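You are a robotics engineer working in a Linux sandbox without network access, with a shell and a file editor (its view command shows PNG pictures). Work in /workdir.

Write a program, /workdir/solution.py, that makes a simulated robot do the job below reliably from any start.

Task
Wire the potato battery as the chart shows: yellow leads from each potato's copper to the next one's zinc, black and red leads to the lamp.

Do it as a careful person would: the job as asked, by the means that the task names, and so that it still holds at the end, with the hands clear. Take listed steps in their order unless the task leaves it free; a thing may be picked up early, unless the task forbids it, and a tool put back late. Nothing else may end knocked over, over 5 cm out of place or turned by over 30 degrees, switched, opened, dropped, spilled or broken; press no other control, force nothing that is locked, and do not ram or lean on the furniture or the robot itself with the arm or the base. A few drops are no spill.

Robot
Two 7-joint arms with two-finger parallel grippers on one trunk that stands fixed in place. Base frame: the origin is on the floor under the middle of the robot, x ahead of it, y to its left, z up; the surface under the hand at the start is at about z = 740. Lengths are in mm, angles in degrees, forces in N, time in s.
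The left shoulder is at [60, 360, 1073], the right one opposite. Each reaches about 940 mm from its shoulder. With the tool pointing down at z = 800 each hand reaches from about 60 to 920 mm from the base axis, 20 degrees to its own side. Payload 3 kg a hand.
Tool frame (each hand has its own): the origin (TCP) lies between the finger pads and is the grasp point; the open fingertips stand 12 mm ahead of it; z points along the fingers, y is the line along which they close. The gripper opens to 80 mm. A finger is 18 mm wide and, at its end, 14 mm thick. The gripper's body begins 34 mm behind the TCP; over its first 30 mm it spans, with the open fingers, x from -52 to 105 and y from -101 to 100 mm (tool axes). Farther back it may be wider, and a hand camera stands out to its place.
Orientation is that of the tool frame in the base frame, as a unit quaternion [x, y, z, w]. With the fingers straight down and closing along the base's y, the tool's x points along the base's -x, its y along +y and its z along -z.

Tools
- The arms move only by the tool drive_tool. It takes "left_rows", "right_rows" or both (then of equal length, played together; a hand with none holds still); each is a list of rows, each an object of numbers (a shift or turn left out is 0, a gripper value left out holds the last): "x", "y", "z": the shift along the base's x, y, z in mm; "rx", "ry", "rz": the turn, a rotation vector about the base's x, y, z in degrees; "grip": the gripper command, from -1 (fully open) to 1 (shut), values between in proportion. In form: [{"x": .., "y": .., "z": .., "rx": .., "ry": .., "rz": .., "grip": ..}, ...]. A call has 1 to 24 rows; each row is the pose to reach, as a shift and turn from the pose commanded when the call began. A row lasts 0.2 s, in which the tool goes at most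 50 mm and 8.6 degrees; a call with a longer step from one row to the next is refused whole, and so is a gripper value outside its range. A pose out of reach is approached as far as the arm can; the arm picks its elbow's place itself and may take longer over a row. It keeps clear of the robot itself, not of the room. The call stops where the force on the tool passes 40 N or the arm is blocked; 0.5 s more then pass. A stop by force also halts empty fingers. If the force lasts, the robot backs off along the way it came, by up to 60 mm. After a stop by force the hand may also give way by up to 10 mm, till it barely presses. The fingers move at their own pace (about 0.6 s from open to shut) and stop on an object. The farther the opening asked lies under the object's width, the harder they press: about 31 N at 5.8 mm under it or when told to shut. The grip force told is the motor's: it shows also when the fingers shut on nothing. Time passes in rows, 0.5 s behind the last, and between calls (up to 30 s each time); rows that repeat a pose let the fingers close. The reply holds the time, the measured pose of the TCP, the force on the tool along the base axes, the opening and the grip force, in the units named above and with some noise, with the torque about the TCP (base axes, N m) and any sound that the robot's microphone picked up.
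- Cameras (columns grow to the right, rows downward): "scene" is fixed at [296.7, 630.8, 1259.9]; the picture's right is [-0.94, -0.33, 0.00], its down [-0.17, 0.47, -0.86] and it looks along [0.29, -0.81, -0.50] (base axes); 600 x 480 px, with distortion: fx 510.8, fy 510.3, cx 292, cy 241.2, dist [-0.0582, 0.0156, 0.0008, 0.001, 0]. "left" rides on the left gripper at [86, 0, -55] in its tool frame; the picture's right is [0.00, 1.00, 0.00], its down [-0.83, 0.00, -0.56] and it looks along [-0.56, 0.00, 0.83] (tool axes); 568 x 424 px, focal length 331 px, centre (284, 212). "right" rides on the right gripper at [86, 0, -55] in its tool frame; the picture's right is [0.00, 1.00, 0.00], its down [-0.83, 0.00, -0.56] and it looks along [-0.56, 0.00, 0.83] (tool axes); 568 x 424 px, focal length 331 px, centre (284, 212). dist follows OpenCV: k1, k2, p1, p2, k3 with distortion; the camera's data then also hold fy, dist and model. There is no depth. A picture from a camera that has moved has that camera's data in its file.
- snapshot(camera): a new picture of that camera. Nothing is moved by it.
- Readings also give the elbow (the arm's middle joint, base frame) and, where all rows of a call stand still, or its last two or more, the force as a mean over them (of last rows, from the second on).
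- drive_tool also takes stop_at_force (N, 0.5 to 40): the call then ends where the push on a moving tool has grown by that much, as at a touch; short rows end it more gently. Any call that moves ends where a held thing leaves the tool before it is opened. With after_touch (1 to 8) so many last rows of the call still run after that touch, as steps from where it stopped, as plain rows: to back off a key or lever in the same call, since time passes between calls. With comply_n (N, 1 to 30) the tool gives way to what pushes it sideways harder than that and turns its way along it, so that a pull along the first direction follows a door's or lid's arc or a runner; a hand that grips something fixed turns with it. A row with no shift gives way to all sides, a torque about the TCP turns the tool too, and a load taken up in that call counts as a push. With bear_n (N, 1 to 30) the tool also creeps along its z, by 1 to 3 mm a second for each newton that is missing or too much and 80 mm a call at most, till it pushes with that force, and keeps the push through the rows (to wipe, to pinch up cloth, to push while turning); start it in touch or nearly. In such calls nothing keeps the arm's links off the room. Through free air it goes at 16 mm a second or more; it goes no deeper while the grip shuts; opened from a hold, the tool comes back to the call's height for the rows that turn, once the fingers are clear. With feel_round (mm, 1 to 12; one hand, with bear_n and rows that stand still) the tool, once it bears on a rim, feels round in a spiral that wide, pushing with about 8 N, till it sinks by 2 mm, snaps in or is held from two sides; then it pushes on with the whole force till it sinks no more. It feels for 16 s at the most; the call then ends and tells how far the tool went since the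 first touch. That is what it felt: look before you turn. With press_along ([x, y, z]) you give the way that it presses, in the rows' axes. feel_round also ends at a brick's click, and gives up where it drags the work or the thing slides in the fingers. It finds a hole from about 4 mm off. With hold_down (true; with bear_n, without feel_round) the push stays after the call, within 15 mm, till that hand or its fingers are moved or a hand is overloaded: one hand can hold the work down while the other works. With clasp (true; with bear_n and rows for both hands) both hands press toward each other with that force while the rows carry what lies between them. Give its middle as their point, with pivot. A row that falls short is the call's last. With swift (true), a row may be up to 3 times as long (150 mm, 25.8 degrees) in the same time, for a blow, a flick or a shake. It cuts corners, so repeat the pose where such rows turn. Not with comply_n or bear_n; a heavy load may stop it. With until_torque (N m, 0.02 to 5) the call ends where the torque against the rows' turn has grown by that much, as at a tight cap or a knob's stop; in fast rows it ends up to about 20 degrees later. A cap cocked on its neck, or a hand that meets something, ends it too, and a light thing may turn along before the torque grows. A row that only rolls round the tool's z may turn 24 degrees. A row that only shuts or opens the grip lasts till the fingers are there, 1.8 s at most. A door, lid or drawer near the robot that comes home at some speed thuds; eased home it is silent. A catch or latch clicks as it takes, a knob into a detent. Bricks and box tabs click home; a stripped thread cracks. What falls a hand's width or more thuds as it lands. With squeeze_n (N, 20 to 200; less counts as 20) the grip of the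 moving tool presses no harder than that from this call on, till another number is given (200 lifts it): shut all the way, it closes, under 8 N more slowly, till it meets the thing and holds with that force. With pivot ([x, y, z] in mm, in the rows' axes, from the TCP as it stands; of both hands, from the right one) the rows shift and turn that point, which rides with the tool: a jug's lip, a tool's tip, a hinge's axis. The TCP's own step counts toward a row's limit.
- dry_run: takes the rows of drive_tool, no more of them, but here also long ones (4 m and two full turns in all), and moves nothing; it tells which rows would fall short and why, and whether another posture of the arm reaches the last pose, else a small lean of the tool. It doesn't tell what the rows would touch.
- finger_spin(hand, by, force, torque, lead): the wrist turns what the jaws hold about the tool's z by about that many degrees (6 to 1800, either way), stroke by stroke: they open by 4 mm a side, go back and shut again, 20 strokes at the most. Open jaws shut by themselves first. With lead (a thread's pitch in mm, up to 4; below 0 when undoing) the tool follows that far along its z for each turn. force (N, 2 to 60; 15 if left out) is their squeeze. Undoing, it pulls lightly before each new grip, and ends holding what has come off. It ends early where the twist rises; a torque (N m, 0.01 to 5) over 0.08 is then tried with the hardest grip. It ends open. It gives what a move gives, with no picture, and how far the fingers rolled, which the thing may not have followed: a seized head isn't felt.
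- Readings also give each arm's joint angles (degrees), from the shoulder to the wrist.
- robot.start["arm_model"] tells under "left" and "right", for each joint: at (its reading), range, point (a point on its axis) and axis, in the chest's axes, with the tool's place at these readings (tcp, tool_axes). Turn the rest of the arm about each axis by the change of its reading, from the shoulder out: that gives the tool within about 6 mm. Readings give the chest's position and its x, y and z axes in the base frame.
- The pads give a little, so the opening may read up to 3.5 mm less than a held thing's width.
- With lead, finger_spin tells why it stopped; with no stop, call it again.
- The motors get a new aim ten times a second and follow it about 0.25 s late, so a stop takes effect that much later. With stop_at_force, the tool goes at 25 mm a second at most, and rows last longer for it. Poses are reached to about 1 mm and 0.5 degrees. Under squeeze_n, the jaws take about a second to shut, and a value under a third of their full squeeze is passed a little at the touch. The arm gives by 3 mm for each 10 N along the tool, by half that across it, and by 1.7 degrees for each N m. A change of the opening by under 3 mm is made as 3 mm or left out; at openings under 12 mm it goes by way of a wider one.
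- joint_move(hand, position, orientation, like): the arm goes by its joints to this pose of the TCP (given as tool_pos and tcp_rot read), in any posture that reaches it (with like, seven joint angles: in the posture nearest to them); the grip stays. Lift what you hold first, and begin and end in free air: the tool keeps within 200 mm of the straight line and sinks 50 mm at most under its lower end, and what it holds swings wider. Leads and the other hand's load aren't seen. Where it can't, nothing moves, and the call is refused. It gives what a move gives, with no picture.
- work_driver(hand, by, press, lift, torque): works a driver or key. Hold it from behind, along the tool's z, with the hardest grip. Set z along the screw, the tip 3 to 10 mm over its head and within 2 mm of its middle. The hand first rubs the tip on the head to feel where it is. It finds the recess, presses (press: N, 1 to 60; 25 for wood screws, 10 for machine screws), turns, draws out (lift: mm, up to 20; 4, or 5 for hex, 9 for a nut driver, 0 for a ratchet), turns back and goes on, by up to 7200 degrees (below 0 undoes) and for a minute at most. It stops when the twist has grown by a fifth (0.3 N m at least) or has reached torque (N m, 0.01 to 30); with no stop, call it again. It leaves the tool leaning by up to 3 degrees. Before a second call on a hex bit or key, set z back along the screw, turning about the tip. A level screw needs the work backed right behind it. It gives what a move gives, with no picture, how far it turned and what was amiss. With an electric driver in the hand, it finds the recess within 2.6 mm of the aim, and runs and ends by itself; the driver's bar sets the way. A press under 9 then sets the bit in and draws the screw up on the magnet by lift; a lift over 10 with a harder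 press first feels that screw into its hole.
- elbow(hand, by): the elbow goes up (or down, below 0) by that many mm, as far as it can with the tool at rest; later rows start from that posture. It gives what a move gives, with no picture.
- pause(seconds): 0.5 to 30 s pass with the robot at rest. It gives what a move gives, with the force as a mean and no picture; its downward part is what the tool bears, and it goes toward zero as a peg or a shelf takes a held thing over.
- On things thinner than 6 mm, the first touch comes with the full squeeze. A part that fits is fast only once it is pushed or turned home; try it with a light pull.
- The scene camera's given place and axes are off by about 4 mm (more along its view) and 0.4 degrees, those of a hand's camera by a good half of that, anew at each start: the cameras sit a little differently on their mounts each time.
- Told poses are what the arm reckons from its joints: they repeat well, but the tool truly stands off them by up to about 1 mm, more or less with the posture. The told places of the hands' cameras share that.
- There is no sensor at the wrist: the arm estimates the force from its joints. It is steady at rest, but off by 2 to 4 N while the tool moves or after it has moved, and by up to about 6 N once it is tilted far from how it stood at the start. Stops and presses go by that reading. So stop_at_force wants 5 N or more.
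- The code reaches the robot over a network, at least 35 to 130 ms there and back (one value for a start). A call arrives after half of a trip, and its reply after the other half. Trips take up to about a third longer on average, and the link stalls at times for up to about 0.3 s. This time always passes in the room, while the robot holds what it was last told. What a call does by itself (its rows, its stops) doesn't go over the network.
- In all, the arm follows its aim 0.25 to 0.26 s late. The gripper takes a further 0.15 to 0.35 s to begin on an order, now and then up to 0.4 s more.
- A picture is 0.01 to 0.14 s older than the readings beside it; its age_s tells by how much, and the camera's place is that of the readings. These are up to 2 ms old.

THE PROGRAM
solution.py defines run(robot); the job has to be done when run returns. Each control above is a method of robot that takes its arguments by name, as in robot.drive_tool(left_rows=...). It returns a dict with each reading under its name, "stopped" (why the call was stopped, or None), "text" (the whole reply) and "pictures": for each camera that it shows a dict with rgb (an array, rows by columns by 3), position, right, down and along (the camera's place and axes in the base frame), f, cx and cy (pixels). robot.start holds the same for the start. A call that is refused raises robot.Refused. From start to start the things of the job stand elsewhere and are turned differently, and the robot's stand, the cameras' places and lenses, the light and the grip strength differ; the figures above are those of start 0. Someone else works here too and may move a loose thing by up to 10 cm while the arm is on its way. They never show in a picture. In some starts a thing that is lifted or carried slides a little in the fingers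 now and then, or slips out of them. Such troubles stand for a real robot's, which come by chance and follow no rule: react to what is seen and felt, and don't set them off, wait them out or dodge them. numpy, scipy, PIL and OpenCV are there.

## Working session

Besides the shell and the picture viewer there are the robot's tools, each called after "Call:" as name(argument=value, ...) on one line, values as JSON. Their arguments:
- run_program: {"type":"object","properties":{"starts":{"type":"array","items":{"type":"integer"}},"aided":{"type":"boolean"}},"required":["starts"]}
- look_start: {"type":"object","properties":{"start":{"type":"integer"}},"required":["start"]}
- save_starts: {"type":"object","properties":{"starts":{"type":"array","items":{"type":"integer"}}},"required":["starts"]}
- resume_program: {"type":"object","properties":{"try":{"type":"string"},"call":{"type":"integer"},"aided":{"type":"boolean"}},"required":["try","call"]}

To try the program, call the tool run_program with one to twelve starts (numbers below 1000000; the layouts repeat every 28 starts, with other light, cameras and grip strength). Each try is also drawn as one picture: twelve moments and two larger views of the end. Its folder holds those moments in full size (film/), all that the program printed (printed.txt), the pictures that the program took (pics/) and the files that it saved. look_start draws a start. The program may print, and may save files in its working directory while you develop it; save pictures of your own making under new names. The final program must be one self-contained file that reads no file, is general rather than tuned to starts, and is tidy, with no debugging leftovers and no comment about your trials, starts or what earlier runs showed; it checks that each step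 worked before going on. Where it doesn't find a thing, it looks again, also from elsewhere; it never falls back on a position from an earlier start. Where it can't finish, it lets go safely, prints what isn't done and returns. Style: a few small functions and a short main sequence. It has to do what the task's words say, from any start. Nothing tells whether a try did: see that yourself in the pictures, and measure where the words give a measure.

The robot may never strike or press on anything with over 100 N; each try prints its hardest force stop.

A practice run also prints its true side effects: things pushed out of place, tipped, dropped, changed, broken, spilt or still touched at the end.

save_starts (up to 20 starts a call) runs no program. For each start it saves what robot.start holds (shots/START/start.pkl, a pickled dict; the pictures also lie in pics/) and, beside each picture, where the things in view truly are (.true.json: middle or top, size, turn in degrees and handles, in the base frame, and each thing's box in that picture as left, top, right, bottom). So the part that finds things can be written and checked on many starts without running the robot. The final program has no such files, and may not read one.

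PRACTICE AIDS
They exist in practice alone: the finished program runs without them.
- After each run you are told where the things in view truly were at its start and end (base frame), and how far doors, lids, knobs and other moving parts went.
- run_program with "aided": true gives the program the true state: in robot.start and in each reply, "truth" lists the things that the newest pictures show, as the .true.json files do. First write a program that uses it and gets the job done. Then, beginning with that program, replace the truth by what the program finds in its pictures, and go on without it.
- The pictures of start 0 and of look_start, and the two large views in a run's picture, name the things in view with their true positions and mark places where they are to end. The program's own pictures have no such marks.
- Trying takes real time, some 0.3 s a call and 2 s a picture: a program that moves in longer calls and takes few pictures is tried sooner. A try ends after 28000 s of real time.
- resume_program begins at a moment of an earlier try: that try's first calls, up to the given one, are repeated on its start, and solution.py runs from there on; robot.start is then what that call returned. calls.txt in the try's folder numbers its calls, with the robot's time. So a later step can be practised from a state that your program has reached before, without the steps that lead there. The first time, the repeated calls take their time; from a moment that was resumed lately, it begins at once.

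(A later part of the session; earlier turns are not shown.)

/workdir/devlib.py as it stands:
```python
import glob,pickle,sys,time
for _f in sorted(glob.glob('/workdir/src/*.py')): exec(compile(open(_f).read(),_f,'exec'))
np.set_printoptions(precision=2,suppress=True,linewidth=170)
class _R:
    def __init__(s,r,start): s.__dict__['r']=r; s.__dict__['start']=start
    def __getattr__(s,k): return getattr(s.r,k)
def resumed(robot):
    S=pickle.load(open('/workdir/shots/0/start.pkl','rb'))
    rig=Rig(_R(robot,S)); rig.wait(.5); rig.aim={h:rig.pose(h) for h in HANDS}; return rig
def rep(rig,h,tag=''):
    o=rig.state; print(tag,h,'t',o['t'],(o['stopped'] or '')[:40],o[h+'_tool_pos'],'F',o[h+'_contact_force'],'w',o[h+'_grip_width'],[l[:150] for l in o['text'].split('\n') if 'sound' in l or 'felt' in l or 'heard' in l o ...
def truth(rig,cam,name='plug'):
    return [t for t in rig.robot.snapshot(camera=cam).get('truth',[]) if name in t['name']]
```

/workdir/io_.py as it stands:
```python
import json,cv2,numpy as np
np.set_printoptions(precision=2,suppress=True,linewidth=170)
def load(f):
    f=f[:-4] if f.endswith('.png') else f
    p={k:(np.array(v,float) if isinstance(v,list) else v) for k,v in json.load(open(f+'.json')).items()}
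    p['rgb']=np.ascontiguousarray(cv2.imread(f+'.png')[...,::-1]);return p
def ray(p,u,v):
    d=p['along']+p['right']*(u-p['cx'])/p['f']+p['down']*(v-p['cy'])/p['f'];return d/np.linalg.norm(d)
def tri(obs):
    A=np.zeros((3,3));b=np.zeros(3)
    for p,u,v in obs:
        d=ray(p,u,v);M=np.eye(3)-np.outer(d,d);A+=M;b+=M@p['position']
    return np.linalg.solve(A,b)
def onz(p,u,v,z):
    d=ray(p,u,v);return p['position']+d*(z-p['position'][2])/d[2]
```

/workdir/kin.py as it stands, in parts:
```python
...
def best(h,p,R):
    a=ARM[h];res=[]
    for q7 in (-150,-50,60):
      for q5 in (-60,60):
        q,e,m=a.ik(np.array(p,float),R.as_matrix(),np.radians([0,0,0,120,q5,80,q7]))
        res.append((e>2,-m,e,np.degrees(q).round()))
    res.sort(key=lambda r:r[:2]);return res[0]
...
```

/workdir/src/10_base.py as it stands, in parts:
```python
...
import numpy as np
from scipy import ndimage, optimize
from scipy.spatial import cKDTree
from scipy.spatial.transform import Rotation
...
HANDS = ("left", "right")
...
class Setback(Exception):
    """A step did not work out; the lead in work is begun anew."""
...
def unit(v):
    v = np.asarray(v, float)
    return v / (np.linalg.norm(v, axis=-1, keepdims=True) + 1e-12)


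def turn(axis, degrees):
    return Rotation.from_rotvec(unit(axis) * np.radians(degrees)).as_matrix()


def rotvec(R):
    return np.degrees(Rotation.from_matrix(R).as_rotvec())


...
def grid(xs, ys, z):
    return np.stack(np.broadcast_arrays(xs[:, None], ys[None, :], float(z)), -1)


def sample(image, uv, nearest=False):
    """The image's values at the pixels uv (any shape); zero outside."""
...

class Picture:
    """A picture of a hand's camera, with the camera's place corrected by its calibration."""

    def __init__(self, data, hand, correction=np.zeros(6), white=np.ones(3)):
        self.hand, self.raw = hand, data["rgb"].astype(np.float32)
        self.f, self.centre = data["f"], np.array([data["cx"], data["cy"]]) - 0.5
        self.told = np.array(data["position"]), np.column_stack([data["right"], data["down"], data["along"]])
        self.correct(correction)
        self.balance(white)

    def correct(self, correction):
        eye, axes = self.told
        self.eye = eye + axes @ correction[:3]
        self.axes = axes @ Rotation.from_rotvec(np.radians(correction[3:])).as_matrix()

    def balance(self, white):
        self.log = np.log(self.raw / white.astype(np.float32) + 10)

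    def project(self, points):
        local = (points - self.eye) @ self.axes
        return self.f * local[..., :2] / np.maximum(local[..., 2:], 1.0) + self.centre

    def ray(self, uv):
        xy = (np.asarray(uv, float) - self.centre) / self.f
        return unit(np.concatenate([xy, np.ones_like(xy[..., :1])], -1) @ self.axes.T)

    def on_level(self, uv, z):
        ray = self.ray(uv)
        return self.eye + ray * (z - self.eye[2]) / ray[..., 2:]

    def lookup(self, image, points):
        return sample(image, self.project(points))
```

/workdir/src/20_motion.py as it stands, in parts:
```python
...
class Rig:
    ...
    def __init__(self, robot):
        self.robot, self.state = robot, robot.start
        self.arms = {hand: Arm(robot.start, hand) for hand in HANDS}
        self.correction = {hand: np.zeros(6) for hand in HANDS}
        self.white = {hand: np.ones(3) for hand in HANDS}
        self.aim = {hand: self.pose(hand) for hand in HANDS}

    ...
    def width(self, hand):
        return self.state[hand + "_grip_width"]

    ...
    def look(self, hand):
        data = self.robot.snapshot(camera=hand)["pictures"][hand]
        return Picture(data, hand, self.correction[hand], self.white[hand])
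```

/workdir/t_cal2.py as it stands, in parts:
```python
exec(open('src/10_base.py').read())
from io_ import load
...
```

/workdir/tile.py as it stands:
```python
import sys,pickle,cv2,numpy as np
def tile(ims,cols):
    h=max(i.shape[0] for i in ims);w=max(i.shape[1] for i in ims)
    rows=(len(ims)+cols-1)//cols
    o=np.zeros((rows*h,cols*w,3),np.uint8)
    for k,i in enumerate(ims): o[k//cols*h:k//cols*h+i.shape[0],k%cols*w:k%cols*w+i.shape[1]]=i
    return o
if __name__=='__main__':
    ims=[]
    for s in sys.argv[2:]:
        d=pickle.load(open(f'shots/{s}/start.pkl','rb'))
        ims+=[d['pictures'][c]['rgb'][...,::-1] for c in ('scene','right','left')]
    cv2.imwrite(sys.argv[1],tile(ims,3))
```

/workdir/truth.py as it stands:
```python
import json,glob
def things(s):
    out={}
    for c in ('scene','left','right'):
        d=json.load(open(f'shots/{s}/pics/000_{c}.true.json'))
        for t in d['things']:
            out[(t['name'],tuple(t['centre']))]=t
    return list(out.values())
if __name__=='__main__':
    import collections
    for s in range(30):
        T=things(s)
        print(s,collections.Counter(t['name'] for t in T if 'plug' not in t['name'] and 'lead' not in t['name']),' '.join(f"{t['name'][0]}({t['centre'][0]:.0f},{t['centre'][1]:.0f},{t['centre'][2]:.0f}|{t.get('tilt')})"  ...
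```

```bash
cd /workdir
cat > src/30_board.py <<'E'


# ---------------------------------------------------------------- the board

def potato_map(picture):
    red, green, blue = np.moveaxis(picture.log, -1, 0)
    return ((green - blue > 0.2) & (red - green < 0.22)).astype(np.float32)


def rough_board(pictures):
    """The middle of the six potatoes, or None where they are not in view."""
    xs, ys = np.arange(250.0, 850, 2), np.arange(-500.0, 400, 2)
    seen = np.max([p.lookup(potato_map(p), grid(xs, ys, TABLE + POTATO_TOP)) for p in pictures], 0)
    pattern = np.full((91, 161), -0.5, np.float32)
    for x, y in POTATOES:
        cv2.ellipse(pattern, (80 + y // 2, 45 + x // 2), (19, 13), 0, 0, 360, 1, -1)
    match = cv2.filter2D(seen, -1, pattern, borderType=cv2.BORDER_CONSTANT)
    i, j = np.unravel_index(match.argmax(), match.shape)
    return np.array([xs[i], ys[j], TABLE + POTATO_TOP]) if match.max() > 0.4 * (pattern > 0).sum() else None


def find_hole(picture, near, reach):
    """The pixel of a potato's hole that lies within reach of a point, or None."""
    steps = np.arange(-reach - 7, reach + 7.1, 0.5)
    points = grid(steps + near[0], steps + near[1], near[2])
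    patch = picture.lookup(picture.log, points)
    flesh = np.median(patch.reshape(-1, 3), 0)
    if patch.min() <= 0 or flesh[1] - flesh[2] < 0.15 or flesh[0] - flesh[1] > 0.25:
        return None
    change = patch - flesh
    weight = np.maximum(-2 * change.mean(2), (change[..., 2] - change[..., 1]) / (flesh[1] - flesh[2]))
    labels, count = ndimage.label(weight > 0.55)
    for label in range(1, count + 1):
        spot = labels == label
        if 30 < spot.sum() < 260 and not (spot[[0, -1]].any() or spot[:, [0, -1]].any()):
            share = np.clip(weight - 0.3, 0, 0.5) * ndimage.binary_dilation(spot, iterations=2)
            middle = (points * share[..., None]).sum((0, 1)) / share.sum()
            if np.linalg.norm(middle - near) < reach:
                return picture.project(middle)
    return None


class Board:
    """The board's place. Its own axes start in the middle of the potatoes' tops."""

    def __init__(self, middle, yaw=0.0):
        self.middle, self.R = middle, turn(Z, yaw)

    def point(self, local):
        return self.middle + np.asarray(local, float) @ self.R.T

    def local(self, points):
        return (points - self.middle) @ self.R


def calibrate(pictures, middle):
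    """Fits the board's place and both cameras' mounts to the holes in the pictures."""
    holes = np.array([hole for name, hole in HOLES.items() if name[0].isdigit()], float)
    prior = np.r_[np.zeros(4), [0.05, 0.05, 0.05, 0.5, 0.5, 0.5] * 2]

    def apply(guess):
        corrections = dict(zip(HANDS, guess[4:].reshape(2, 6)))
        for picture in pictures:
            picture.correct(corrections[picture.hand])
        return Board(middle + guess[:3], guess[3]), corrections

    def misfit(guess, sightings):
        points = apply(guess)[0].point(holes)
        return np.concatenate([p.project(points[k]) - pixel for p, k, pixel in sightings] + [prior * guess])

    guess = np.zeros(16)
    for reach in (11, 7, 4):
        points = apply(guess)[0].point(holes)
        sightings = [(p, k, find_hole(p, point, reach)) for p in pictures for k, point in enumerate(points)]
        sightings = [sighting for sighting in sightings if sighting[2] is not None]
        if any(sum(p.hand == hand for p, _, _ in sightings) < 15 for hand in HANDS):
            raise Setback("too few of the board's holes were seen")
        guess = optimize.least_squares(misfit, guess, args=(sightings,), loss="soft_l1", f_scale=0.7).x
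    return apply(guess)
E
python3 - <<'E'
s=open('src/10_base.py').read()
s=s.replace('''34.0

''','''34.0

TABLE, POTATO_TOP = 740.0, 47.5
POTATOES = [(x, y) for x in (-45, 45) for y in (98, 0, -98)]
HOLES = {"1Zn": (-45, 118, 0), "1Cu": (-45, 78, 0), "2Zn": (-45, 20, 0), "2Cu": (-45, -20, 0),
         "3Zn": (-45, -78, 0), "3Cu": (-45, -118, 0), "4Zn": (45, -118, 0), "4Cu": (45, -78, 0),
         "5Zn": (45, -20, 0), "5Cu": (45, 20, 0), "6Zn": (45, 78, 0), "6Cu": (45, 118, 0),
         "black socket": (-45, 186, 0), "red socket": (45, 186, 0)}
BODY, RADIUS, TIP, SLEEVE = 26.0, 6.5, 18.0, 7.0

''',1)
open('src/10_base.py','w').write(s)
E
cat > data.py <<'E'
from devlib import *
from io_ import load
import os
def survey(run):
    f=run+'/cal.pkl'
    pics=[Picture(load(f),'left' if 'left' in f else 'right') for f in sorted(glob.glob(run+'/pics/*.png')) if '000_' not in f and 'scene' not in f]
    if not os.path.exists(f):
        b,c=calibrate(pics,rough_board(pics[:2])); pickle.dump((b.middle,rotvec(b.R)[2],c),open(f,'wb'))
    m,y,c=pickle.load(open(f,'rb'))
    for p in pics: p.correct(c[p.hand])
    return Board(m,y),pics
RUNS=sorted(glob.glob('/workdir/runs/01[01]_start*'),key=lambda r:int(r.split('start')[1]))
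E
cat > t1.py <<'E'
from data import *
from truth import things
import warnings; warnings.simplefilter('ignore')
for run in RUNS:
    t=time.time();b,pics=survey(run); s=int(run.split('start')[1])
    for h in HANDS:
        P=[p for p in pics if p.hand==h]
        def col(pts):
            v=np.concatenate([p.lookup(p.log,np.array(pts,float)) for p in P]);v=v[v[:,0]>0];v=np.c_[v[:,1],v[:,0]-v[:,1],v[:,1]-v[:,2]]
            return '%.1f %5.2f %5.2f'%tuple(np.median(v,0))
        T=things(s)
        pl=lambda n:col([np.array(t['centre'])+[0,0,2] for t in T if t['name'].startswith(n) and 'plug' in t['name']] or [[0,0,2000]])
        print('%2d'%s,h[0],'tab',col(b.point([[x,y,-47] for x in (-140,-170) for y in range(-300,400,20)])),'| pot',col(b.point([[x,y,0] for x,y in POTATOES])),'| wood',col(b.point([[0,y,-27] for y in range(-130,130,20)])),'| or',pl('copper'),'| zn',pl('zinc'),'| red',pl('red'),'| bk',pl('black'))
E
python3 t1.py
```

```text
 0 l tab 4.9  0.02 -0.10 | pot 5.3  0.10  0.23 | wood 4.9  0.23  0.18 | or 4.7  0.53  0.31 | zn 5.1  0.01 -0.11 | red 4.2  1.00 -0.06 | bk 4.2  0.03 -0.10
 0 r tab 5.0  0.05 -0.08 | pot 5.3  0.13  0.24 | wood 4.9  0.24  0.20 | or 4.8  0.60  0.44 | zn 5.1  0.03 -0.09 | red 4.2  0.57 -0.06 | bk 4.4  0.06 -0.10
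 1 l tab 4.8  0.07 -0.08 | pot 5.1  0.17  0.26 | wood 4.5  0.30  0.21 | or 4.6  0.63  0.43 | zn 4.9  0.07 -0.10 | red 4.1  1.02 -0.01 | bk 4.2  0.08 -0.07
 1 r tab 4.9  0.06 -0.07 | pot 5.2  0.14  0.26 | wood 4.8  0.27  0.23 | or 4.7  0.61  0.48 | zn 5.1  0.04 -0.07 | red 3.9  0.49 -0.02 | bk 4.2  0.06 -0.09
 4 l tab 5.0  0.03 -0.13 | pot 5.3  0.11  0.20 | wood 4.9  0.24  0.16 | or 4.8  0.58  0.39 | zn 5.0  0.01 -0.14 | red 4.1  1.04 -0.09 | bk 4.3  0.05 -0.14
 4 r tab 4.9  0.03 -0.10 | pot 5.2  0.12  0.23 | wood 4.8  0.25  0.19 | or 4.7  0.57  0.41 | zn 5.1  0.01 -0.11 | red 4.2  0.31  0.07 | bk 3.5  0.13 -0.08
 5 l tab 4.9  0.08 -0.10 | pot 5.2  0.17  0.24 | wood 4.6  0.30  0.18 | or 4.6  0.65  0.44 | zn 5.0  0.07 -0.10 | red 4.1  1.05 -0.05 | bk 4.1  0.09 -0.09
 5 r tab 4.9  0.01 -0.12 | pot 5.2  0.09  0.21 | wood 4.8  0.21  0.17 | or 4.5  0.57  0.44 | zn 4.9 -0.01 -0.13 | red 4.4  0.01 -0.14 | bk 3.8  0.04 -0.09
 6 l tab 4.9  0.04 -0.12 | pot 5.3  0.12  0.21 | wood 4.8  0.25  0.18 | or 4.7  0.59  0.38 | zn 4.9  0.03 -0.13 | red 4.3  0.95 -0.05 | bk 4.2  0.05 -0.13
 6 r tab 4.9  0.05 -0.10 | pot 5.3  0.11  0.23 | wood 4.8  0.24  0.19 | or 4.8  0.55  0.35 | zn 5.1  0.01 -0.11 | red 4.5  0.89 -0.07 | bk 3.8  0.07 -0.11
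 7 l tab 5.0  0.05 -0.11 | pot 5.2  0.14  0.23 | wood 4.6  0.29  0.21 | or 4.7  0.58  0.33 | zn 4.9  0.05 -0.12 | red 4.2  1.03 -0.07 | bk 4.2  0.08 -0.14
 7 r tab 4.9  0.05 -0.12 | pot 5.2  0.14  0.22 | wood 4.8  0.27  0.19 | or 4.6  0.60  0.34 | zn 4.9  0.04 -0.12 | red 3.9  0.96 -0.06 | bk 4.0  0.08 -0.11
 9 l tab 4.9  0.01 -0.14 | pot 5.1  0.11  0.20 | wood 4.6  0.25  0.17 | or 4.6  0.59  0.42 | zn 4.8  0.02 -0.13 | red 4.1  0.96 -0.10 | bk nan   nan   nan
 9 r tab 4.9  0.06 -0.12 | pot 5.2  0.14  0.21 | wood 4.8  0.27  0.17 | or 4.6  0.64  0.48 | zn 5.0  0.05 -0.12 | red 4.3  0.06 -0.13 | bk nan   nan   nan
12 l tab 5.0  0.04 -0.10 | pot 5.1  0.14  0.24 | wood 4.6  0.26  0.20 | or 4.4  0.59  0.35 | zn 4.9  0.04 -0.10 | red 4.0  0.94 -0.06 | bk 4.1  0.08 -0.11
12 r tab 4.9  0.01 -0.12 | pot 5.2  0.10  0.21 | wood 4.8  0.22  0.17 | or 4.5  0.59  0.45 | zn 4.9  0.00 -0.12 | red 4.0  0.91 -0.07 | bk 5.1  0.00 -0.12
14 l tab 4.9  0.02 -0.12 | pot 5.1  0.11  0.22 | wood 4.6  0.24  0.19 | or 4.6  0.57  0.38 | zn 5.0  0.01 -0.13 | red 4.2  1.04 -0.07 | bk 4.2  0.03 -0.13
14 r tab 4.9  0.03 -0.11 | pot 5.3  0.12  0.22 | wood 4.8  0.25  0.18 | or 4.7  0.59  0.40 | zn 4.9  0.03 -0.12 | red 4.1  1.04 -0.06 | bk 4.0  0.04 -0.09
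18 l tab 4.9  0.09 -0.07 | pot 5.2  0.18  0.27 | wood 4.7  0.31  0.23 | or 4.6  0.64  0.47 | zn 5.0  0.07 -0.08 | red 4.3  0.90 -0.03 | bk 4.3  0.10 -0.08
18 r tab 4.7  0.07 -0.07 | pot 5.0  0.16  0.26 | wood 4.6  0.29  0.24 | or 4.4  0.65  0.49 | zn 4.8  0.06 -0.08 | red 4.5  0.10 -0.02 | bk 4.0  0.08 -0.07
20 l tab 4.9  0.05 -0.09 | pot 5.2  0.13  0.24 | wood 4.6  0.27  0.21 | or 4.5  0.60  0.37 | zn 5.0  0.04 -0.09 | red 4.2  0.94 -0.04 | bk 4.2  0.04 -0.08
20 r tab 4.8  0.07 -0.08 | pot 5.2  0.15  0.25 | wood 4.8  0.28  0.22 | or 4.7  0.62  0.42 | zn 5.0  0.05 -0.09 | red 3.9  0.59  0.00 | bk 4.3  0.07 -0.10
26 l tab 4.9  0.02 -0.13 | pot 5.3  0.10  0.20 | wood 4.9  0.22  0.16 | or 4.7  0.56  0.34 | zn 5.0  0.00 -0.13 | red 4.3  0.91 -0.09 | bk 4.3  0.03 -0.14
26 r tab 4.7  0.03 -0.13 | pot 5.1  0.11  0.20 | wood 4.7  0.24  0.17 | or 4.5  0.58  0.42 | zn 4.6  0.05 -0.11 | red 4.4  0.56 -0.07 | bk 3.5  0.17 -0.10
```

```bash
cd /workdir && cat > t2.py <<'E'
from data import *
from tile import tile
def mosaic(b,pics,z=744,s=1.0,ys=(500,-420),xs=(260,-230)):
    G=b.point(grid(np.arange(xs[0],xs[1],-1/s),np.arange(ys[0],ys[1],-1/s),z-b.middle[2])); best=np.full(G.shape[:2],-9.);out=np.zeros(G.shape,'f4')
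    for p in pics:
        uv=p.project(G); ok=(uv[...,0]>2)&(uv[...,0]<565)&(uv[...,1]>2)&((uv[...,1]<292)|((abs(uv[...,0]-284)<125)&(uv[...,1]<421)))
        d=p.eye-G; w=np.where(ok,d[...,2]/np.linalg.norm(d,axis=-1)-np.linalg.norm(d,axis=-1)/2000,-9); m=w>best; best[m]=w[m]; out[m]=sample(p.raw,uv)[m]
    return np.ascontiguousarray(out[...,::-1].clip(0,255).astype('u1'))
if __name__=='__main__':
    ims=[]
    for run in RUNS:
        b,pics=survey(run); o=mosaic(b,pics[2:14],s=.7); cv2.putText(o,run.split('start')[1],(10,30),0,1,(0,255,0),2); ims.append(o)
    cv2.imwrite('view/a.png',tile(ims,3))
E
python3 t2.py
```

```text
(no output)
```

View /workdir/view/a.png

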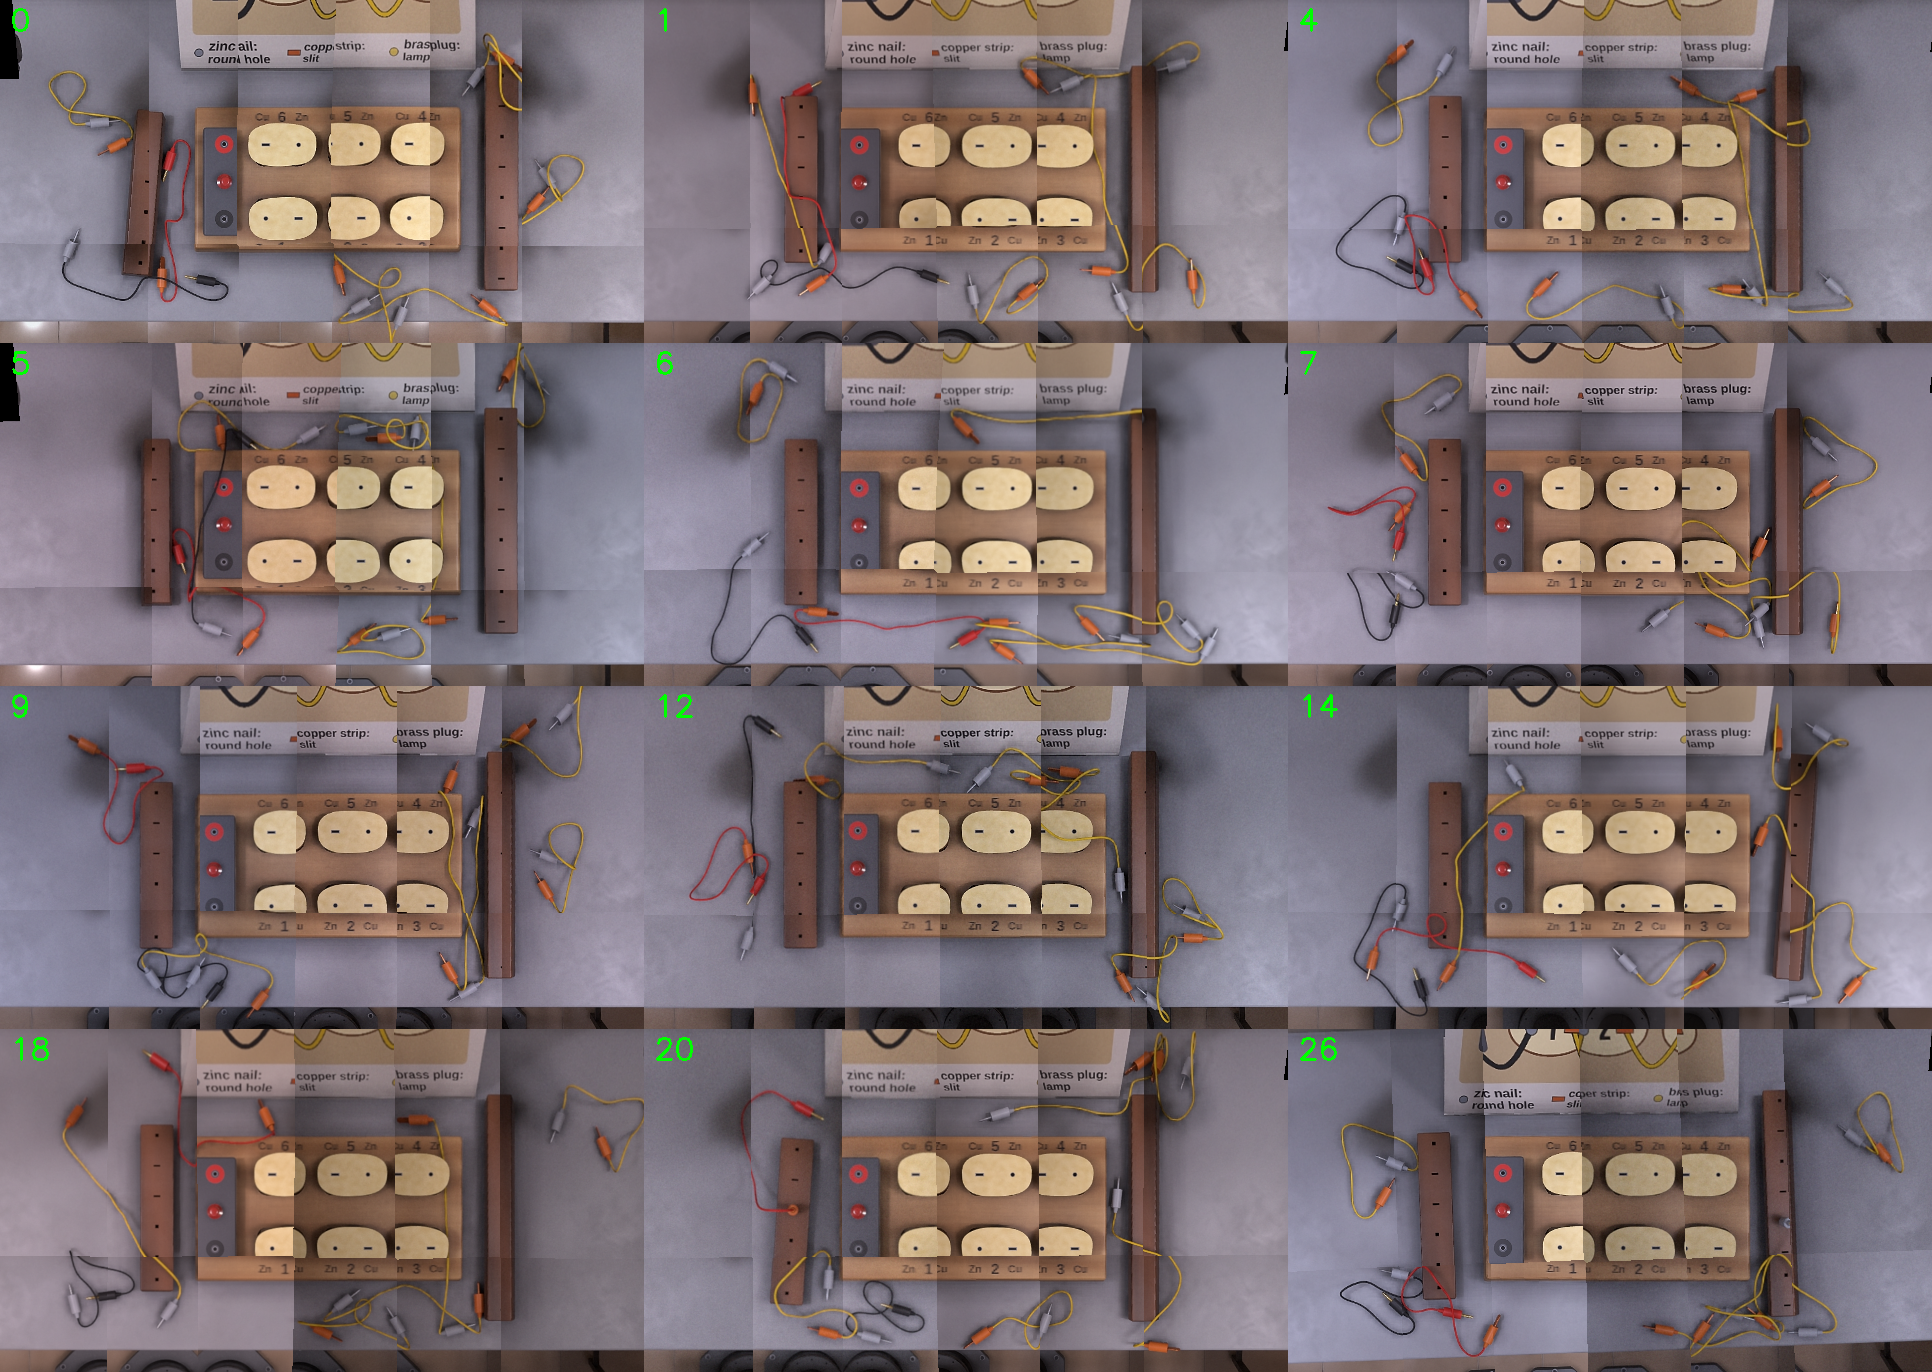

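```bash
cd /workdir && cat > t3.py <<'E'
from data import *
from tile import tile
ims=[]
for run in [RUNS[2],RUNS[-1]]:
    b,pics=survey(run)
    def plane(x,ys,ss):
        n=np.array([np.sin(np.radians(x[1])),0,np.cos(np.radians(x[1]))])
        return b.point(np.array([x[0],0,-47.5])+(ss[:,None,None]*n+ys[None,:,None]*Y)@turn(Z,x[2]).T)
    def vis(p,G):
        uv=p.project(G); return (uv[...,0]>2)&(uv[...,0]<565)&(uv[...,1]>2)&((uv[...,1]<292)|((abs(uv[...,0]-284)<125)&(uv[...,1]<421)))
    def cost(x):
        G=plane(x,np.arange(220,-160,-2.),np.arange(160,10,-2.)); V=[];W=[]
        for p in pics[:14]:
            g=p.lookup(p.log[...,2].copy(),G); V.append(g-cv2.GaussianBlur(g,(0,0),4)); W.append(cv2.erode(vis(p,G).astype('u1'),np.ones((9,9))))
        V=np.array(V);W=np.array(W);m=(V*W).sum(0)/np.maximum(W.sum(0),1);k=W*(W.sum(0)>1)
        return ((V-m)**2*k).sum()/(V**2*k).sum()
    x0=min(([x,18,y] for x in range(130,175,3) for y in (-3,0,3)),key=cost)
    r=optimize.minimize(cost,x0,method='Nelder-Mead',options=dict(initial_simplex=np.r_[[x0],x0+np.diag([2,1,1.])]));print(run,r.x,r.fun)
    G=plane(r.x,np.arange(350,-250,-1.),np.arange(200,-20,-1.))
    W=np.array([vis(p,G) for p in pics[:14]])[...,None];o=(np.array([p.lookup(p.raw,G) for p in pics[:14]])*W).sum(0)/np.maximum(W.sum(0),1)
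    ims.append(o[...,::-1].astype('u1'))
cv2.imwrite('view/a.png',np.hstack(ims))
b,pics=survey(RUNS[2]);ims=[]
from t2 import mosaic
for z in (760,766,787.5): ims.append(mosaic(b,pics[2:14],z,1.5,(330,-270),(190,-180)))
cv2.imwrite('view/b.png',np.hstack(ims[:2]))
E
python3 t3.py
```

```text
/workdir/runs/011_start4 [162.22  15.69   0.1 ] 0.05856005535059431
/workdir/runs/011_start26 [139.76  16.01   0.3 ] 0.18371577966805144
```

View /workdir/view/a.png

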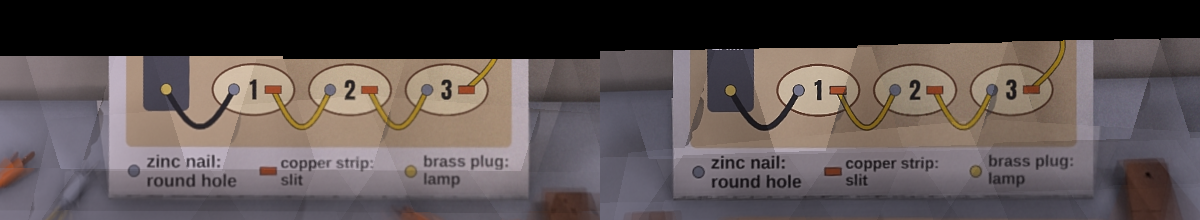

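View /workdir/view/b.png

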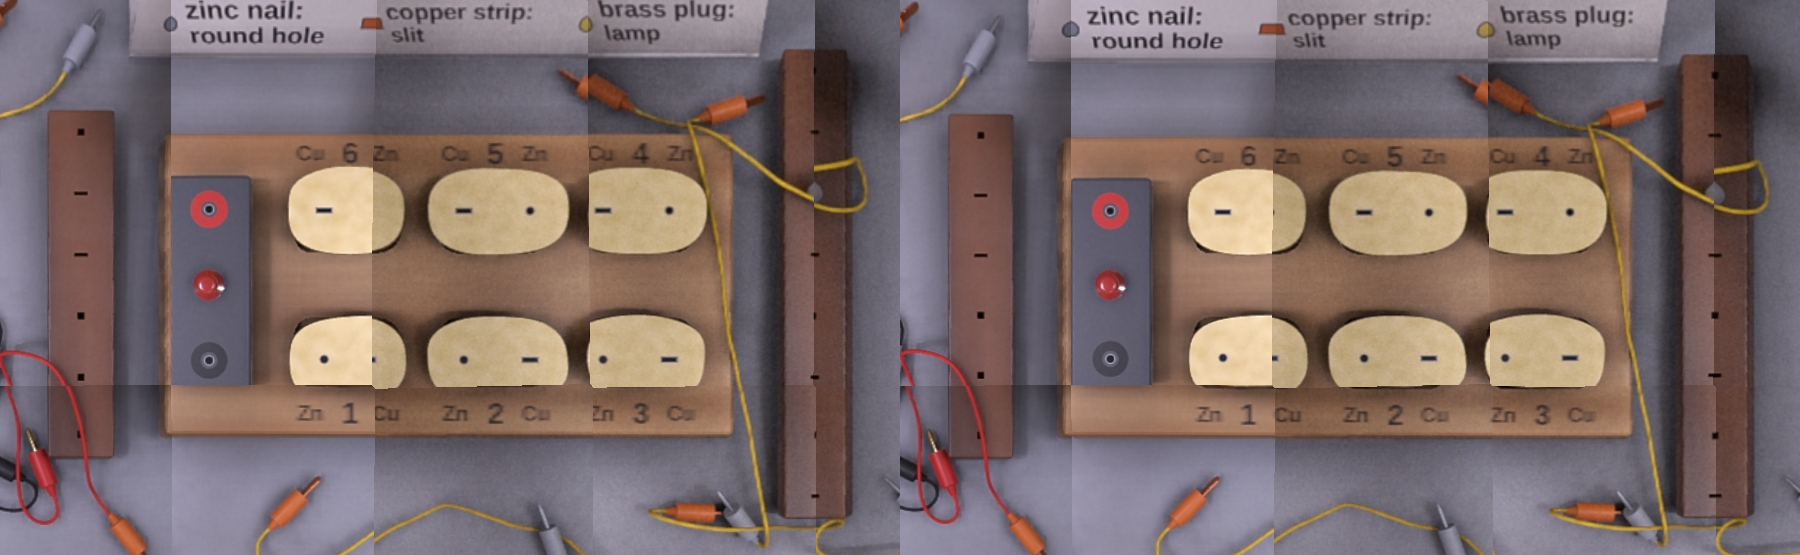

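```bash
cd /workdir && cat > t3.py <<'E'
from data import *
from t2 import mosaic
from tile import tile
ims=[]
for k in (0,2,8,11):
    b,pics=survey(RUNS[k]);o=mosaic(b,pics[:14],740,.6,(620,-520),(480,-260));ims.append(o)
cv2.imwrite('view/a.png',tile(ims,2))
E
python3 t3.py
```

```text
(no output)
```

View /workdir/view/a.png

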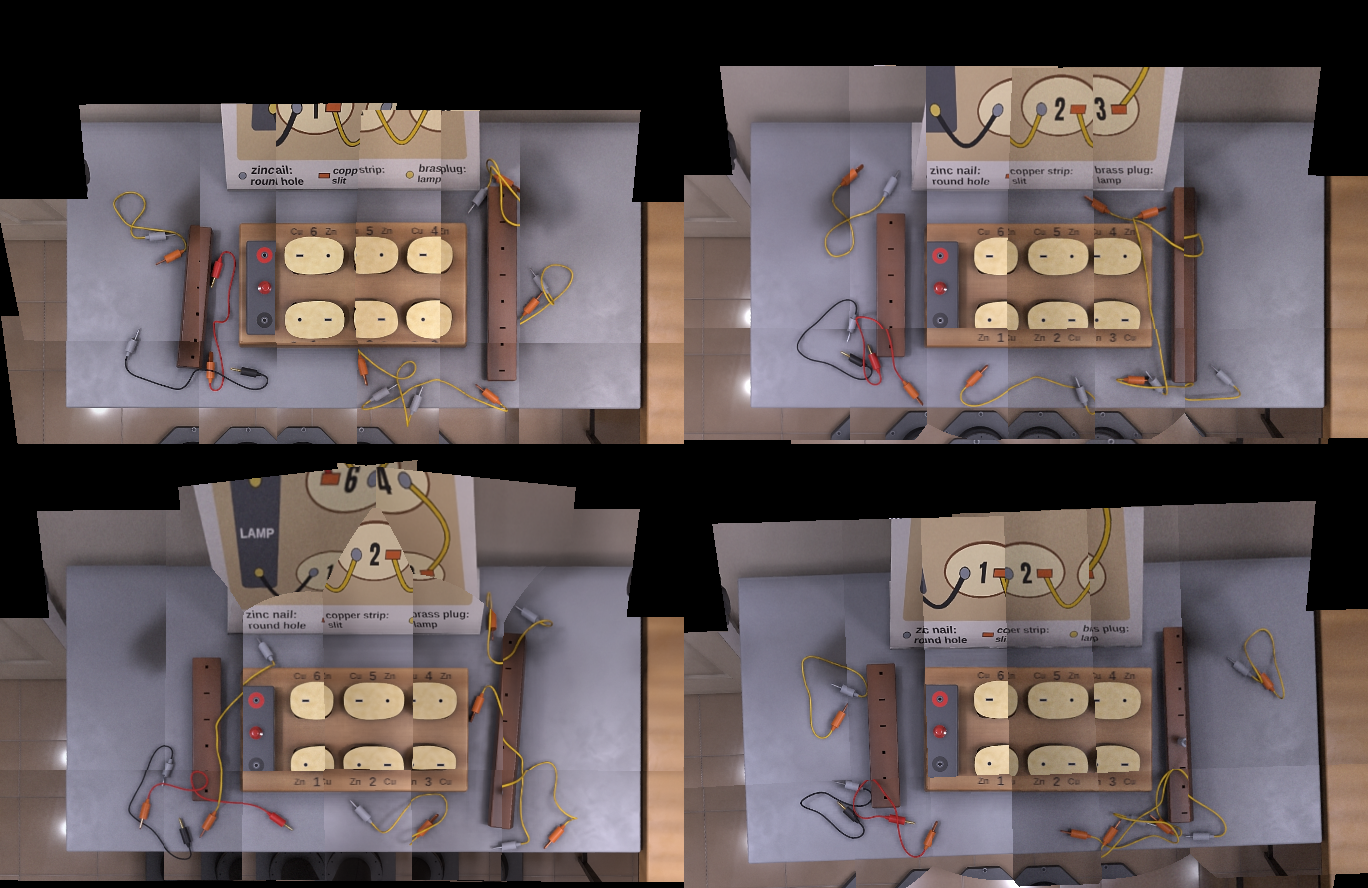

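```bash
cd /workdir
python3 - <<'E'
s=open('src/10_base.py').read()
a=s.index('class Picture'); 
s=s[:a]+'''class Picture:
    """A picture of a hand's camera, with the camera's place corrected by its calibration."""

    def __init__(self, data, hand, opening, correction, tint):
        self.hand, self.raw = hand, np.log(data["rgb"].astype(np.float32) + 10)
        self.f, self.centre = data["f"], np.array([data["cx"], data["cy"]]) - 0.5
        self.told = np.array(data["position"]), np.column_stack([data["right"], data["down"], data["along"]])
        down, across = np.indices(self.raw.shape[:2]) - self.centre[::-1, None, None]
        self.clear = ((down < 80) | (np.abs(across) < 1.55 * opening - 6)).astype(np.float32)
        self.correct(correction)
        self.balance(tint)

    def correct(self, correction):
        eye, axes = self.told
        self.eye = eye + axes @ correction[:3]
        self.axes = axes @ Rotation.from_rotvec(np.radians(correction[3:])).as_matrix()

    def balance(self, tint):
        """Splits the log colours into lightness, red over green and green over blue; grey has none of these."""
        self.log = self.raw - np.float32(tint)
        red, green, blue = np.moveaxis(self.log, -1, 0)
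        self.light, self.warm, self.yellow = (red + green + blue) / 3, red - green, green - blue

    def project(self, points):
        local = (points - self.eye) @ self.axes
        return self.f * local[..., :2] / np.maximum(local[..., 2:], 1.0) + self.centre

    def ray(self, uv):
        xy = (np.asarray(uv, float) - self.centre) / self.f
        return unit(np.concatenate([xy, np.ones_like(xy[..., :1])], -1) @ self.axes.T)

    def on_level(self, uv, z):
        ray = self.ray(uv)
        return self.eye + ray * ((z - self.eye[2]) / ray[..., 2])[..., None]

    def lookup(self, image, points):
        return sample(image, self.project(points))


def share(pictures, test, points):
    """For each point, the share of the pictures that show it in which it passes a colour test."""
    seen = sum(p.lookup(p.clear, points) for p in pictures)
    return sum(p.lookup(p.clear * test(p), points) for p in pictures) / np.maximum(seen, 1)
'''
s=s.replace("BODY, RADIUS","USUAL_TINT = np.array([0.04, 0.0, 0.11])\nBODY, RADIUS")
open('src/10_base.py','w').write(s)
s=open('src/20_motion.py').read()
s=s.replace("self.white = {hand: np.ones(3) for hand in HANDS}","self.tint = {hand: USUAL_TINT for hand in HANDS}")
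s=s.replace("Picture(data, hand, self.correction[hand], self.white[hand])","Picture(data, hand, self.width(hand), self.correction[hand], self.tint[hand])")
open('src/20_motion.py','w').write(s)
s=open('src/30_board.py').read()
s=s.replace('''def potato_map(picture):
    red, green, blue = np.moveaxis(picture.log, -1, 0)
    return ((green - blue > 0.2) & (red - green < 0.22)).astype(np.float32)
''','''def is_potato(picture):
    return (picture.yellow > 0.26) & (picture.warm < 0.17)
''')
s=s.replace("seen = np.max([p.lookup(potato_map(p), grid(xs, ys, TABLE + POTATO_TOP)) for p in pictures], 0)","seen = share(pictures, is_potato, grid(xs, ys, TABLE + POTATO_TOP))")
s=s.replace("flesh[1] - flesh[2] < 0.15 or flesh[0] - flesh[1] > 0.25","flesh[1] - flesh[2] < 0.2 or flesh[0] - flesh[1] > 0.2")
s=s.replace("(change[..., 2] - change[..., 1]) / (flesh[1] - flesh[2]))","(change[..., 2] - change[..., 1]) / 0.27)")
s=s.replace("            share = np.clip","            mass = np.clip").replace("share[..., None]).sum((0, 1)) / share.sum()","mass[..., None]).sum((0, 1)) / mass.sum()")
s+='''

def tint_of(pictures, board):
    """A camera's colour cast, judged by the potatoes."""
    points = board.point([(x, y, 0) for x, y in POTATOES])
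    flesh = np.concatenate([p.lookup(p.raw, points)[p.lookup(p.clear, points) > 0.9] for p in pictures])
    return np.median(flesh - flesh[:, 1:2], 0) - [0.09, 0.0, -0.33]


class Scenery:
    """What stands on the table, as a map of heights over the board's axes."""
    XS, YS = np.arange(-340.0, 440, 2), np.arange(-620.0, 680, 2)

    def __init__(self, board, pictures):
        self.board, self.table = board, board.middle[2] - POTATO_TOP
        self.x, self.y = x, y = np.meshgrid(self.XS, self.YS, indexing="ij")
        self.heights = np.full(x.shape, self.table, np.float32)
        self.add((np.abs(x) < 101) & (y > -158) & (y < 221), 20.5)
        self.add((np.abs(x) < 67) & (np.abs(y - 186) < 26), POTATO_TOP)
        self.add(np.hypot(x, y - 186) < 9, POTATO_TOP + 18)
        for px, py in POTATOES:
            self.add(np.abs((x - px) / 29) ** 3 + np.abs((y - py) / 42) ** 3 < 1, POTATO_TOP)
        self.add(x > 285, 1000)
        self.rack_holes = np.concatenate([self.add_rack(pictures, 1, 6), self.add_rack(pictures, -1, 8)])
        self.add_chart(pictures)

    def add(self, where, height):
        self.heights = np.where(where, np.maximum(self.heights, self.table + height), self.heights).astype(np.float32)

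    def level(self, height):
        return self.board.point(grid(self.XS, self.YS, height - POTATO_TOP))

    def add_rack(self, pictures, side, holes):
        """Finds the rack on one side of the board; returns its holes."""
        wood = share(pictures, lambda p: (p.warm > 0.17) & (p.warm < 0.6) & (p.yellow < 0.75 * p.warm + 0.05), self.level(RACK_TOP))
        wood *= (np.abs(self.y - 31 - 280 * side) < 95) & (np.abs(self.x) < 260)
        half = np.array([20 * holes - 6, 21.5])

        def outline(x, y, yaw):
            return np.maximum(np.abs(x * np.cos(yaw) + y * np.sin(yaw)) - half[0], np.abs(y * np.cos(yaw) - x * np.sin(yaw)) - half[1])

        fits = []
        for yaw in np.radians(np.arange(-15, 15.1, 0.75)):
            distance = outline(*np.mgrid[-180:181:2, -80:81:2], yaw)
            match = cv2.filter2D(wood, -1, np.float32((distance < 0) - 0.5 * (distance < 8)))
            fits.append((match.max(), yaw, np.unravel_index(match.argmax(), match.shape)))
        _, yaw, cell = max(fits)
        self.add(outline(self.x - self.x[cell], self.y - self.y[cell], yaw) < 1, RACK_TOP)
        along = 40 * (np.arange(holes) - (holes - 1) / 2)[:, None] * [np.cos(yaw), np.sin(yaw), 0]
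        return self.level(RACK_TOP)[cell] + along @ self.board.R.T

    def add_chart(self, pictures):
        """Finds the chart by the lower edge of its tan panel."""
        tan = share(pictures, lambda p: (p.yellow > 0.17) & (p.warm < 0.3), self.level(52)) > 0.5
        tan = ndimage.binary_opening(tan & (self.x > 118) & (np.abs(self.y - 31) < 330), np.ones((5, 9)))
        edge = np.where(tan.any(0), self.XS[tan.argmax(0)], np.inf)
        if np.isfinite(edge).sum() < 100:
            raise Setback("the chart was not seen")
        inside = edge < np.percentile(edge[np.isfinite(edge)], 30) + 14
        slope, offset = stats.siegelslopes(edge[inside], self.YS[inside])
        first, last = self.YS[inside][[0, -1]]
        behind = self.x - (offset - 16 + slope * self.y)
        self.add((behind > 0) & (np.abs(self.y - (first + last) / 2) < 214), np.minimum(behind * 3.55 + 3, 310))

    def height(self, points, heights=None):
        cells = (self.board.local(points)[..., 1::-1] - [self.YS[0], self.XS[0]]) / 2
        return np.maximum(sample(self.heights if heights is None else heights, cells, nearest=True), self.table)

    def shows(self, picture, points):
        """Whether the picture has a free view of the points."""
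        rise = (picture.eye - points) / np.maximum(picture.eye[2] - points[..., 2:], 20)
        free = picture.lookup(picture.clear, points) > 0.9
        for climb in (7, 18, 40):
            free &= self.height(points + climb * rise) < points[..., 2] + climb
        return free
'''
open('src/30_board.py','w').write(s)
s=open('src/10_base.py').read()
s=s.replace("TABLE, POTATO_TOP = 740.0, 47.5","TABLE, POTATO_TOP, RACK_TOP = 740.0, 47.5, 27.5").replace("import ndimage, optimize","import ndimage, optimize, stats")
open('src/10_base.py','w').write(s)
E
cat > src/40_cords.py <<'E'


# ---------------------------------------------------------------- cords

def cord_map(picture, colour):
    """From 0 to 1: how much each pixel looks like the middle of a cord of that colour."""
    if colour == "yellow":
        value = (picture.yellow - 1.2 * np.maximum(picture.warm - 0.2, 0)) / 0.3
    elif colour == "red":
        value = (picture.warm - 0.9 * np.maximum(picture.yellow, 0)) / 0.4
    else:
        value = -(picture.light + 1.5 * np.maximum(np.abs(picture.warm) + np.abs(picture.yellow) - 0.2, 0)) / 0.6
    value = cv2.GaussianBlur(value, (0, 0), 1.0)
    ridge = cv2.morphologyEx(value, cv2.MORPH_TOPHAT, cv2.getStructuringElement(cv2.MORPH_ELLIPSE, (13, 13)))
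    if colour == "black":
        ridge *= np.abs(picture.warm) + np.abs(picture.yellow) < 0.3
    else:
        ridge *= value > 0.4
    peak = cv2.dilate(ridge, np.ones((5, 5)))
    return ridge / np.maximum(peak, 0.7) * picture.clear


def trace_cords(pictures, scenery, colour):
    """Points on the cords of one colour. Each cord pixel is slid along its ray till the other pictures agree."""
    maps = [cord_map(picture, colour) for picture in pictures]
    rise = np.r_[np.arange(0.5, 60, 1.0), np.arange(60, 200, 2.0)]
    found = [np.zeros((0, 3))]
    for picture, image in zip(pictures, maps):
        crest = (image >= cv2.dilate(image, np.ones((1, 5)))) | (image >= cv2.dilate(image, np.ones((5, 1))))
        pixels = np.argwhere(crest & (image > 0.6))[:, ::-1]
        pixels = pixels[np.unique(pixels // 3, axis=0, return_index=True)[1]]
        low = scenery.board.local(picture.on_level(pixels, scenery.table + 20))
        pixels = pixels[(np.abs(low[:, 0] - 35) < 275) & (np.abs(low[:, 1] - 30) < 500)]
        if len(pixels) < 5:
            continue
        points = picture.on_level(pixels[:, None], scenery.table + rise)
        votes, seen = np.zeros((2,) + points.shape[:2])
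        for other, other_image in zip(pictures, maps):
            if other is not picture and np.linalg.norm(other.eye - picture.eye) < 330:
                shown = scenery.shows(other, points)
                votes += shown * other.lookup(other_image, points)
                seen += shown
        score = votes / np.maximum(seen + 0.4, 2.4) * (points[..., 2] > scenery.height(points) - 2) - rise / 2000
        near = np.linalg.norm(pixels[:, None] - pixels, axis=2) < 7
        smooth = near @ score / near.sum(1, keepdims=True) + score / 2
        best = np.arange(len(pixels)), smooth.argmax(1)
        rival = np.where(np.abs(rise - rise[best[1], None]) > 7, smooth, 0).max(1)
        found.append(points[best][(smooth[best] > 0.75) & (smooth[best] > rival + 0.12)])
    return thin_out(np.concatenate(found))


def thin_out(points):
    """Averages the points along each cord and drops stray ones."""
    if len(points) < 10:
        return np.zeros((0, 3))
    groups = [group for group in cKDTree(points).query_ball_point(points, 3.0) if len(group) > 2]
    points = np.array([points[group].mean(0) for group in groups]).reshape(-1, 3)
    points = points[np.unique(points // 2.5, axis=0, return_index=True)[1]]
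    _, piece = csgraph.connected_components(links(points))
    return points[np.bincount(piece)[piece] > 9]


def links(points, reach=7.0):
    tree = cKDTree(points)
    return tree.sparse_distance_matrix(tree, reach).tocsr()
E
sed -i 's/^from scipy.spatial import cKDTree/from scipy.sparse import csgraph\nfrom scipy.spatial import cKDTree/' src/10_base.py
cat > data.py <<'E'
from devlib import *
from io_ import load
import os
def survey(run):
    f=run+'/cal.pkl'
    pics=[Picture(load(f),'left' if 'left' in f else 'right',80,np.zeros(6),USUAL_TINT) for f in sorted(glob.glob(run+'/pics/*.png')) if '000_' not in f and 'scene' not in f]
    if not os.path.exists(f):
        b,c=calibrate(pics,rough_board(pics[:2])); pickle.dump((b.middle,rotvec(b.R)[2],c),open(f,'wb'))
    m,y,c=pickle.load(open(f,'rb')); b=Board(m,y)
    for p in pics: p.correct(c[p.hand])
    for h in HANDS:
        t=tint_of([p for p in pics if p.hand==h],b)
        for p in pics:
            if p.hand==h: p.balance(t)
    return b,pics
def rgb(p): return np.ascontiguousarray((np.exp(p.raw)-10).clip(0,255)[...,::-1].astype('u1'))
RUNS=sorted(glob.glob('/workdir/runs/01[01]_start*'),key=lambda r:int(r.split('start')[1]))
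E
sed -i 's/sample(p.raw,uv)\[m\]/np.exp(sample(p.raw,uv)[m])-10/' t2.py; rm runs/*/cal.pkl
cat > t4.py <<'E'
from data import *
from t2 import mosaic
from tile import tile
def draw(b,sc,pics,clouds,s=.7):
    o=mosaic(b,pics,s=s)//3*2
    px=lambda P:(np.c_[500-b.local(P)[:,1],260-b.local(P)[:,0]]*s).astype(int)
    G=b.point(grid(np.arange(260,-230,-1/s),np.arange(500,-420,-1/s),0));H=np.minimum(sc.height(G),sc.table+50)
    o[cv2.morphologyEx(H,cv2.MORPH_GRADIENT,np.ones((2,2)))>2]=(255,255,255)
    for P in clouds:
        c=cv2.applyColorMap(np.uint8(np.clip((P[:,2]-sc.table)*5,0,255))[:,None],cv2.COLORMAP_JET)[:,0] if len(P) else []
        for q,k in zip(px(P),c): cv2.circle(o,tuple(q),1,k.tolist(),-1)
    return o,px
if __name__=='__main__':
  ims=[]
  for run in RUNS:
    b,pics=survey(run);pics=pics[2:14];t=time.time();sc=Scenery(b,pics);t1=time.time()
    C=[trace_cords(pics,sc,c) for c in ('yellow','red','black')];print(run[-8:],[len(c) for c in C],'%.1f %.1f'%(t1-t,time.time()-t1))
    o,_=draw(b,sc,pics,C); cv2.putText(o,run.split('start')[1],(10,30),0,1,(0,255,0),2); ims.append(o)
  cv2.imwrite('view/a.png',tile(ims,3))
E
python3 t4.py
```

```text
0_start0 [462, 226, 334] 1.2 1.9
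1_start1 [483, 212, 305] 1.1 1.8
1_start4 [583, 202, 324] 1.2 1.9
0_start5 [337, 239, 235] 1.2 1.8
1_start6 [276, 158, 360] 1.2 1.7
1_start7 [430, 191, 301] 1.2 1.8
1_start9 [584, 213, 279] 1.1 1.8
_start12 [491, 224, 296] 1.2 2.4
_start14 [458, 179, 294] 1.2 1.6
_start18 [522, 152, 303] 1.2 1.6
_start20 [451, 202, 251] 1.1 1.8
_start26 [600, 159, 342] 1.2 2.0
```

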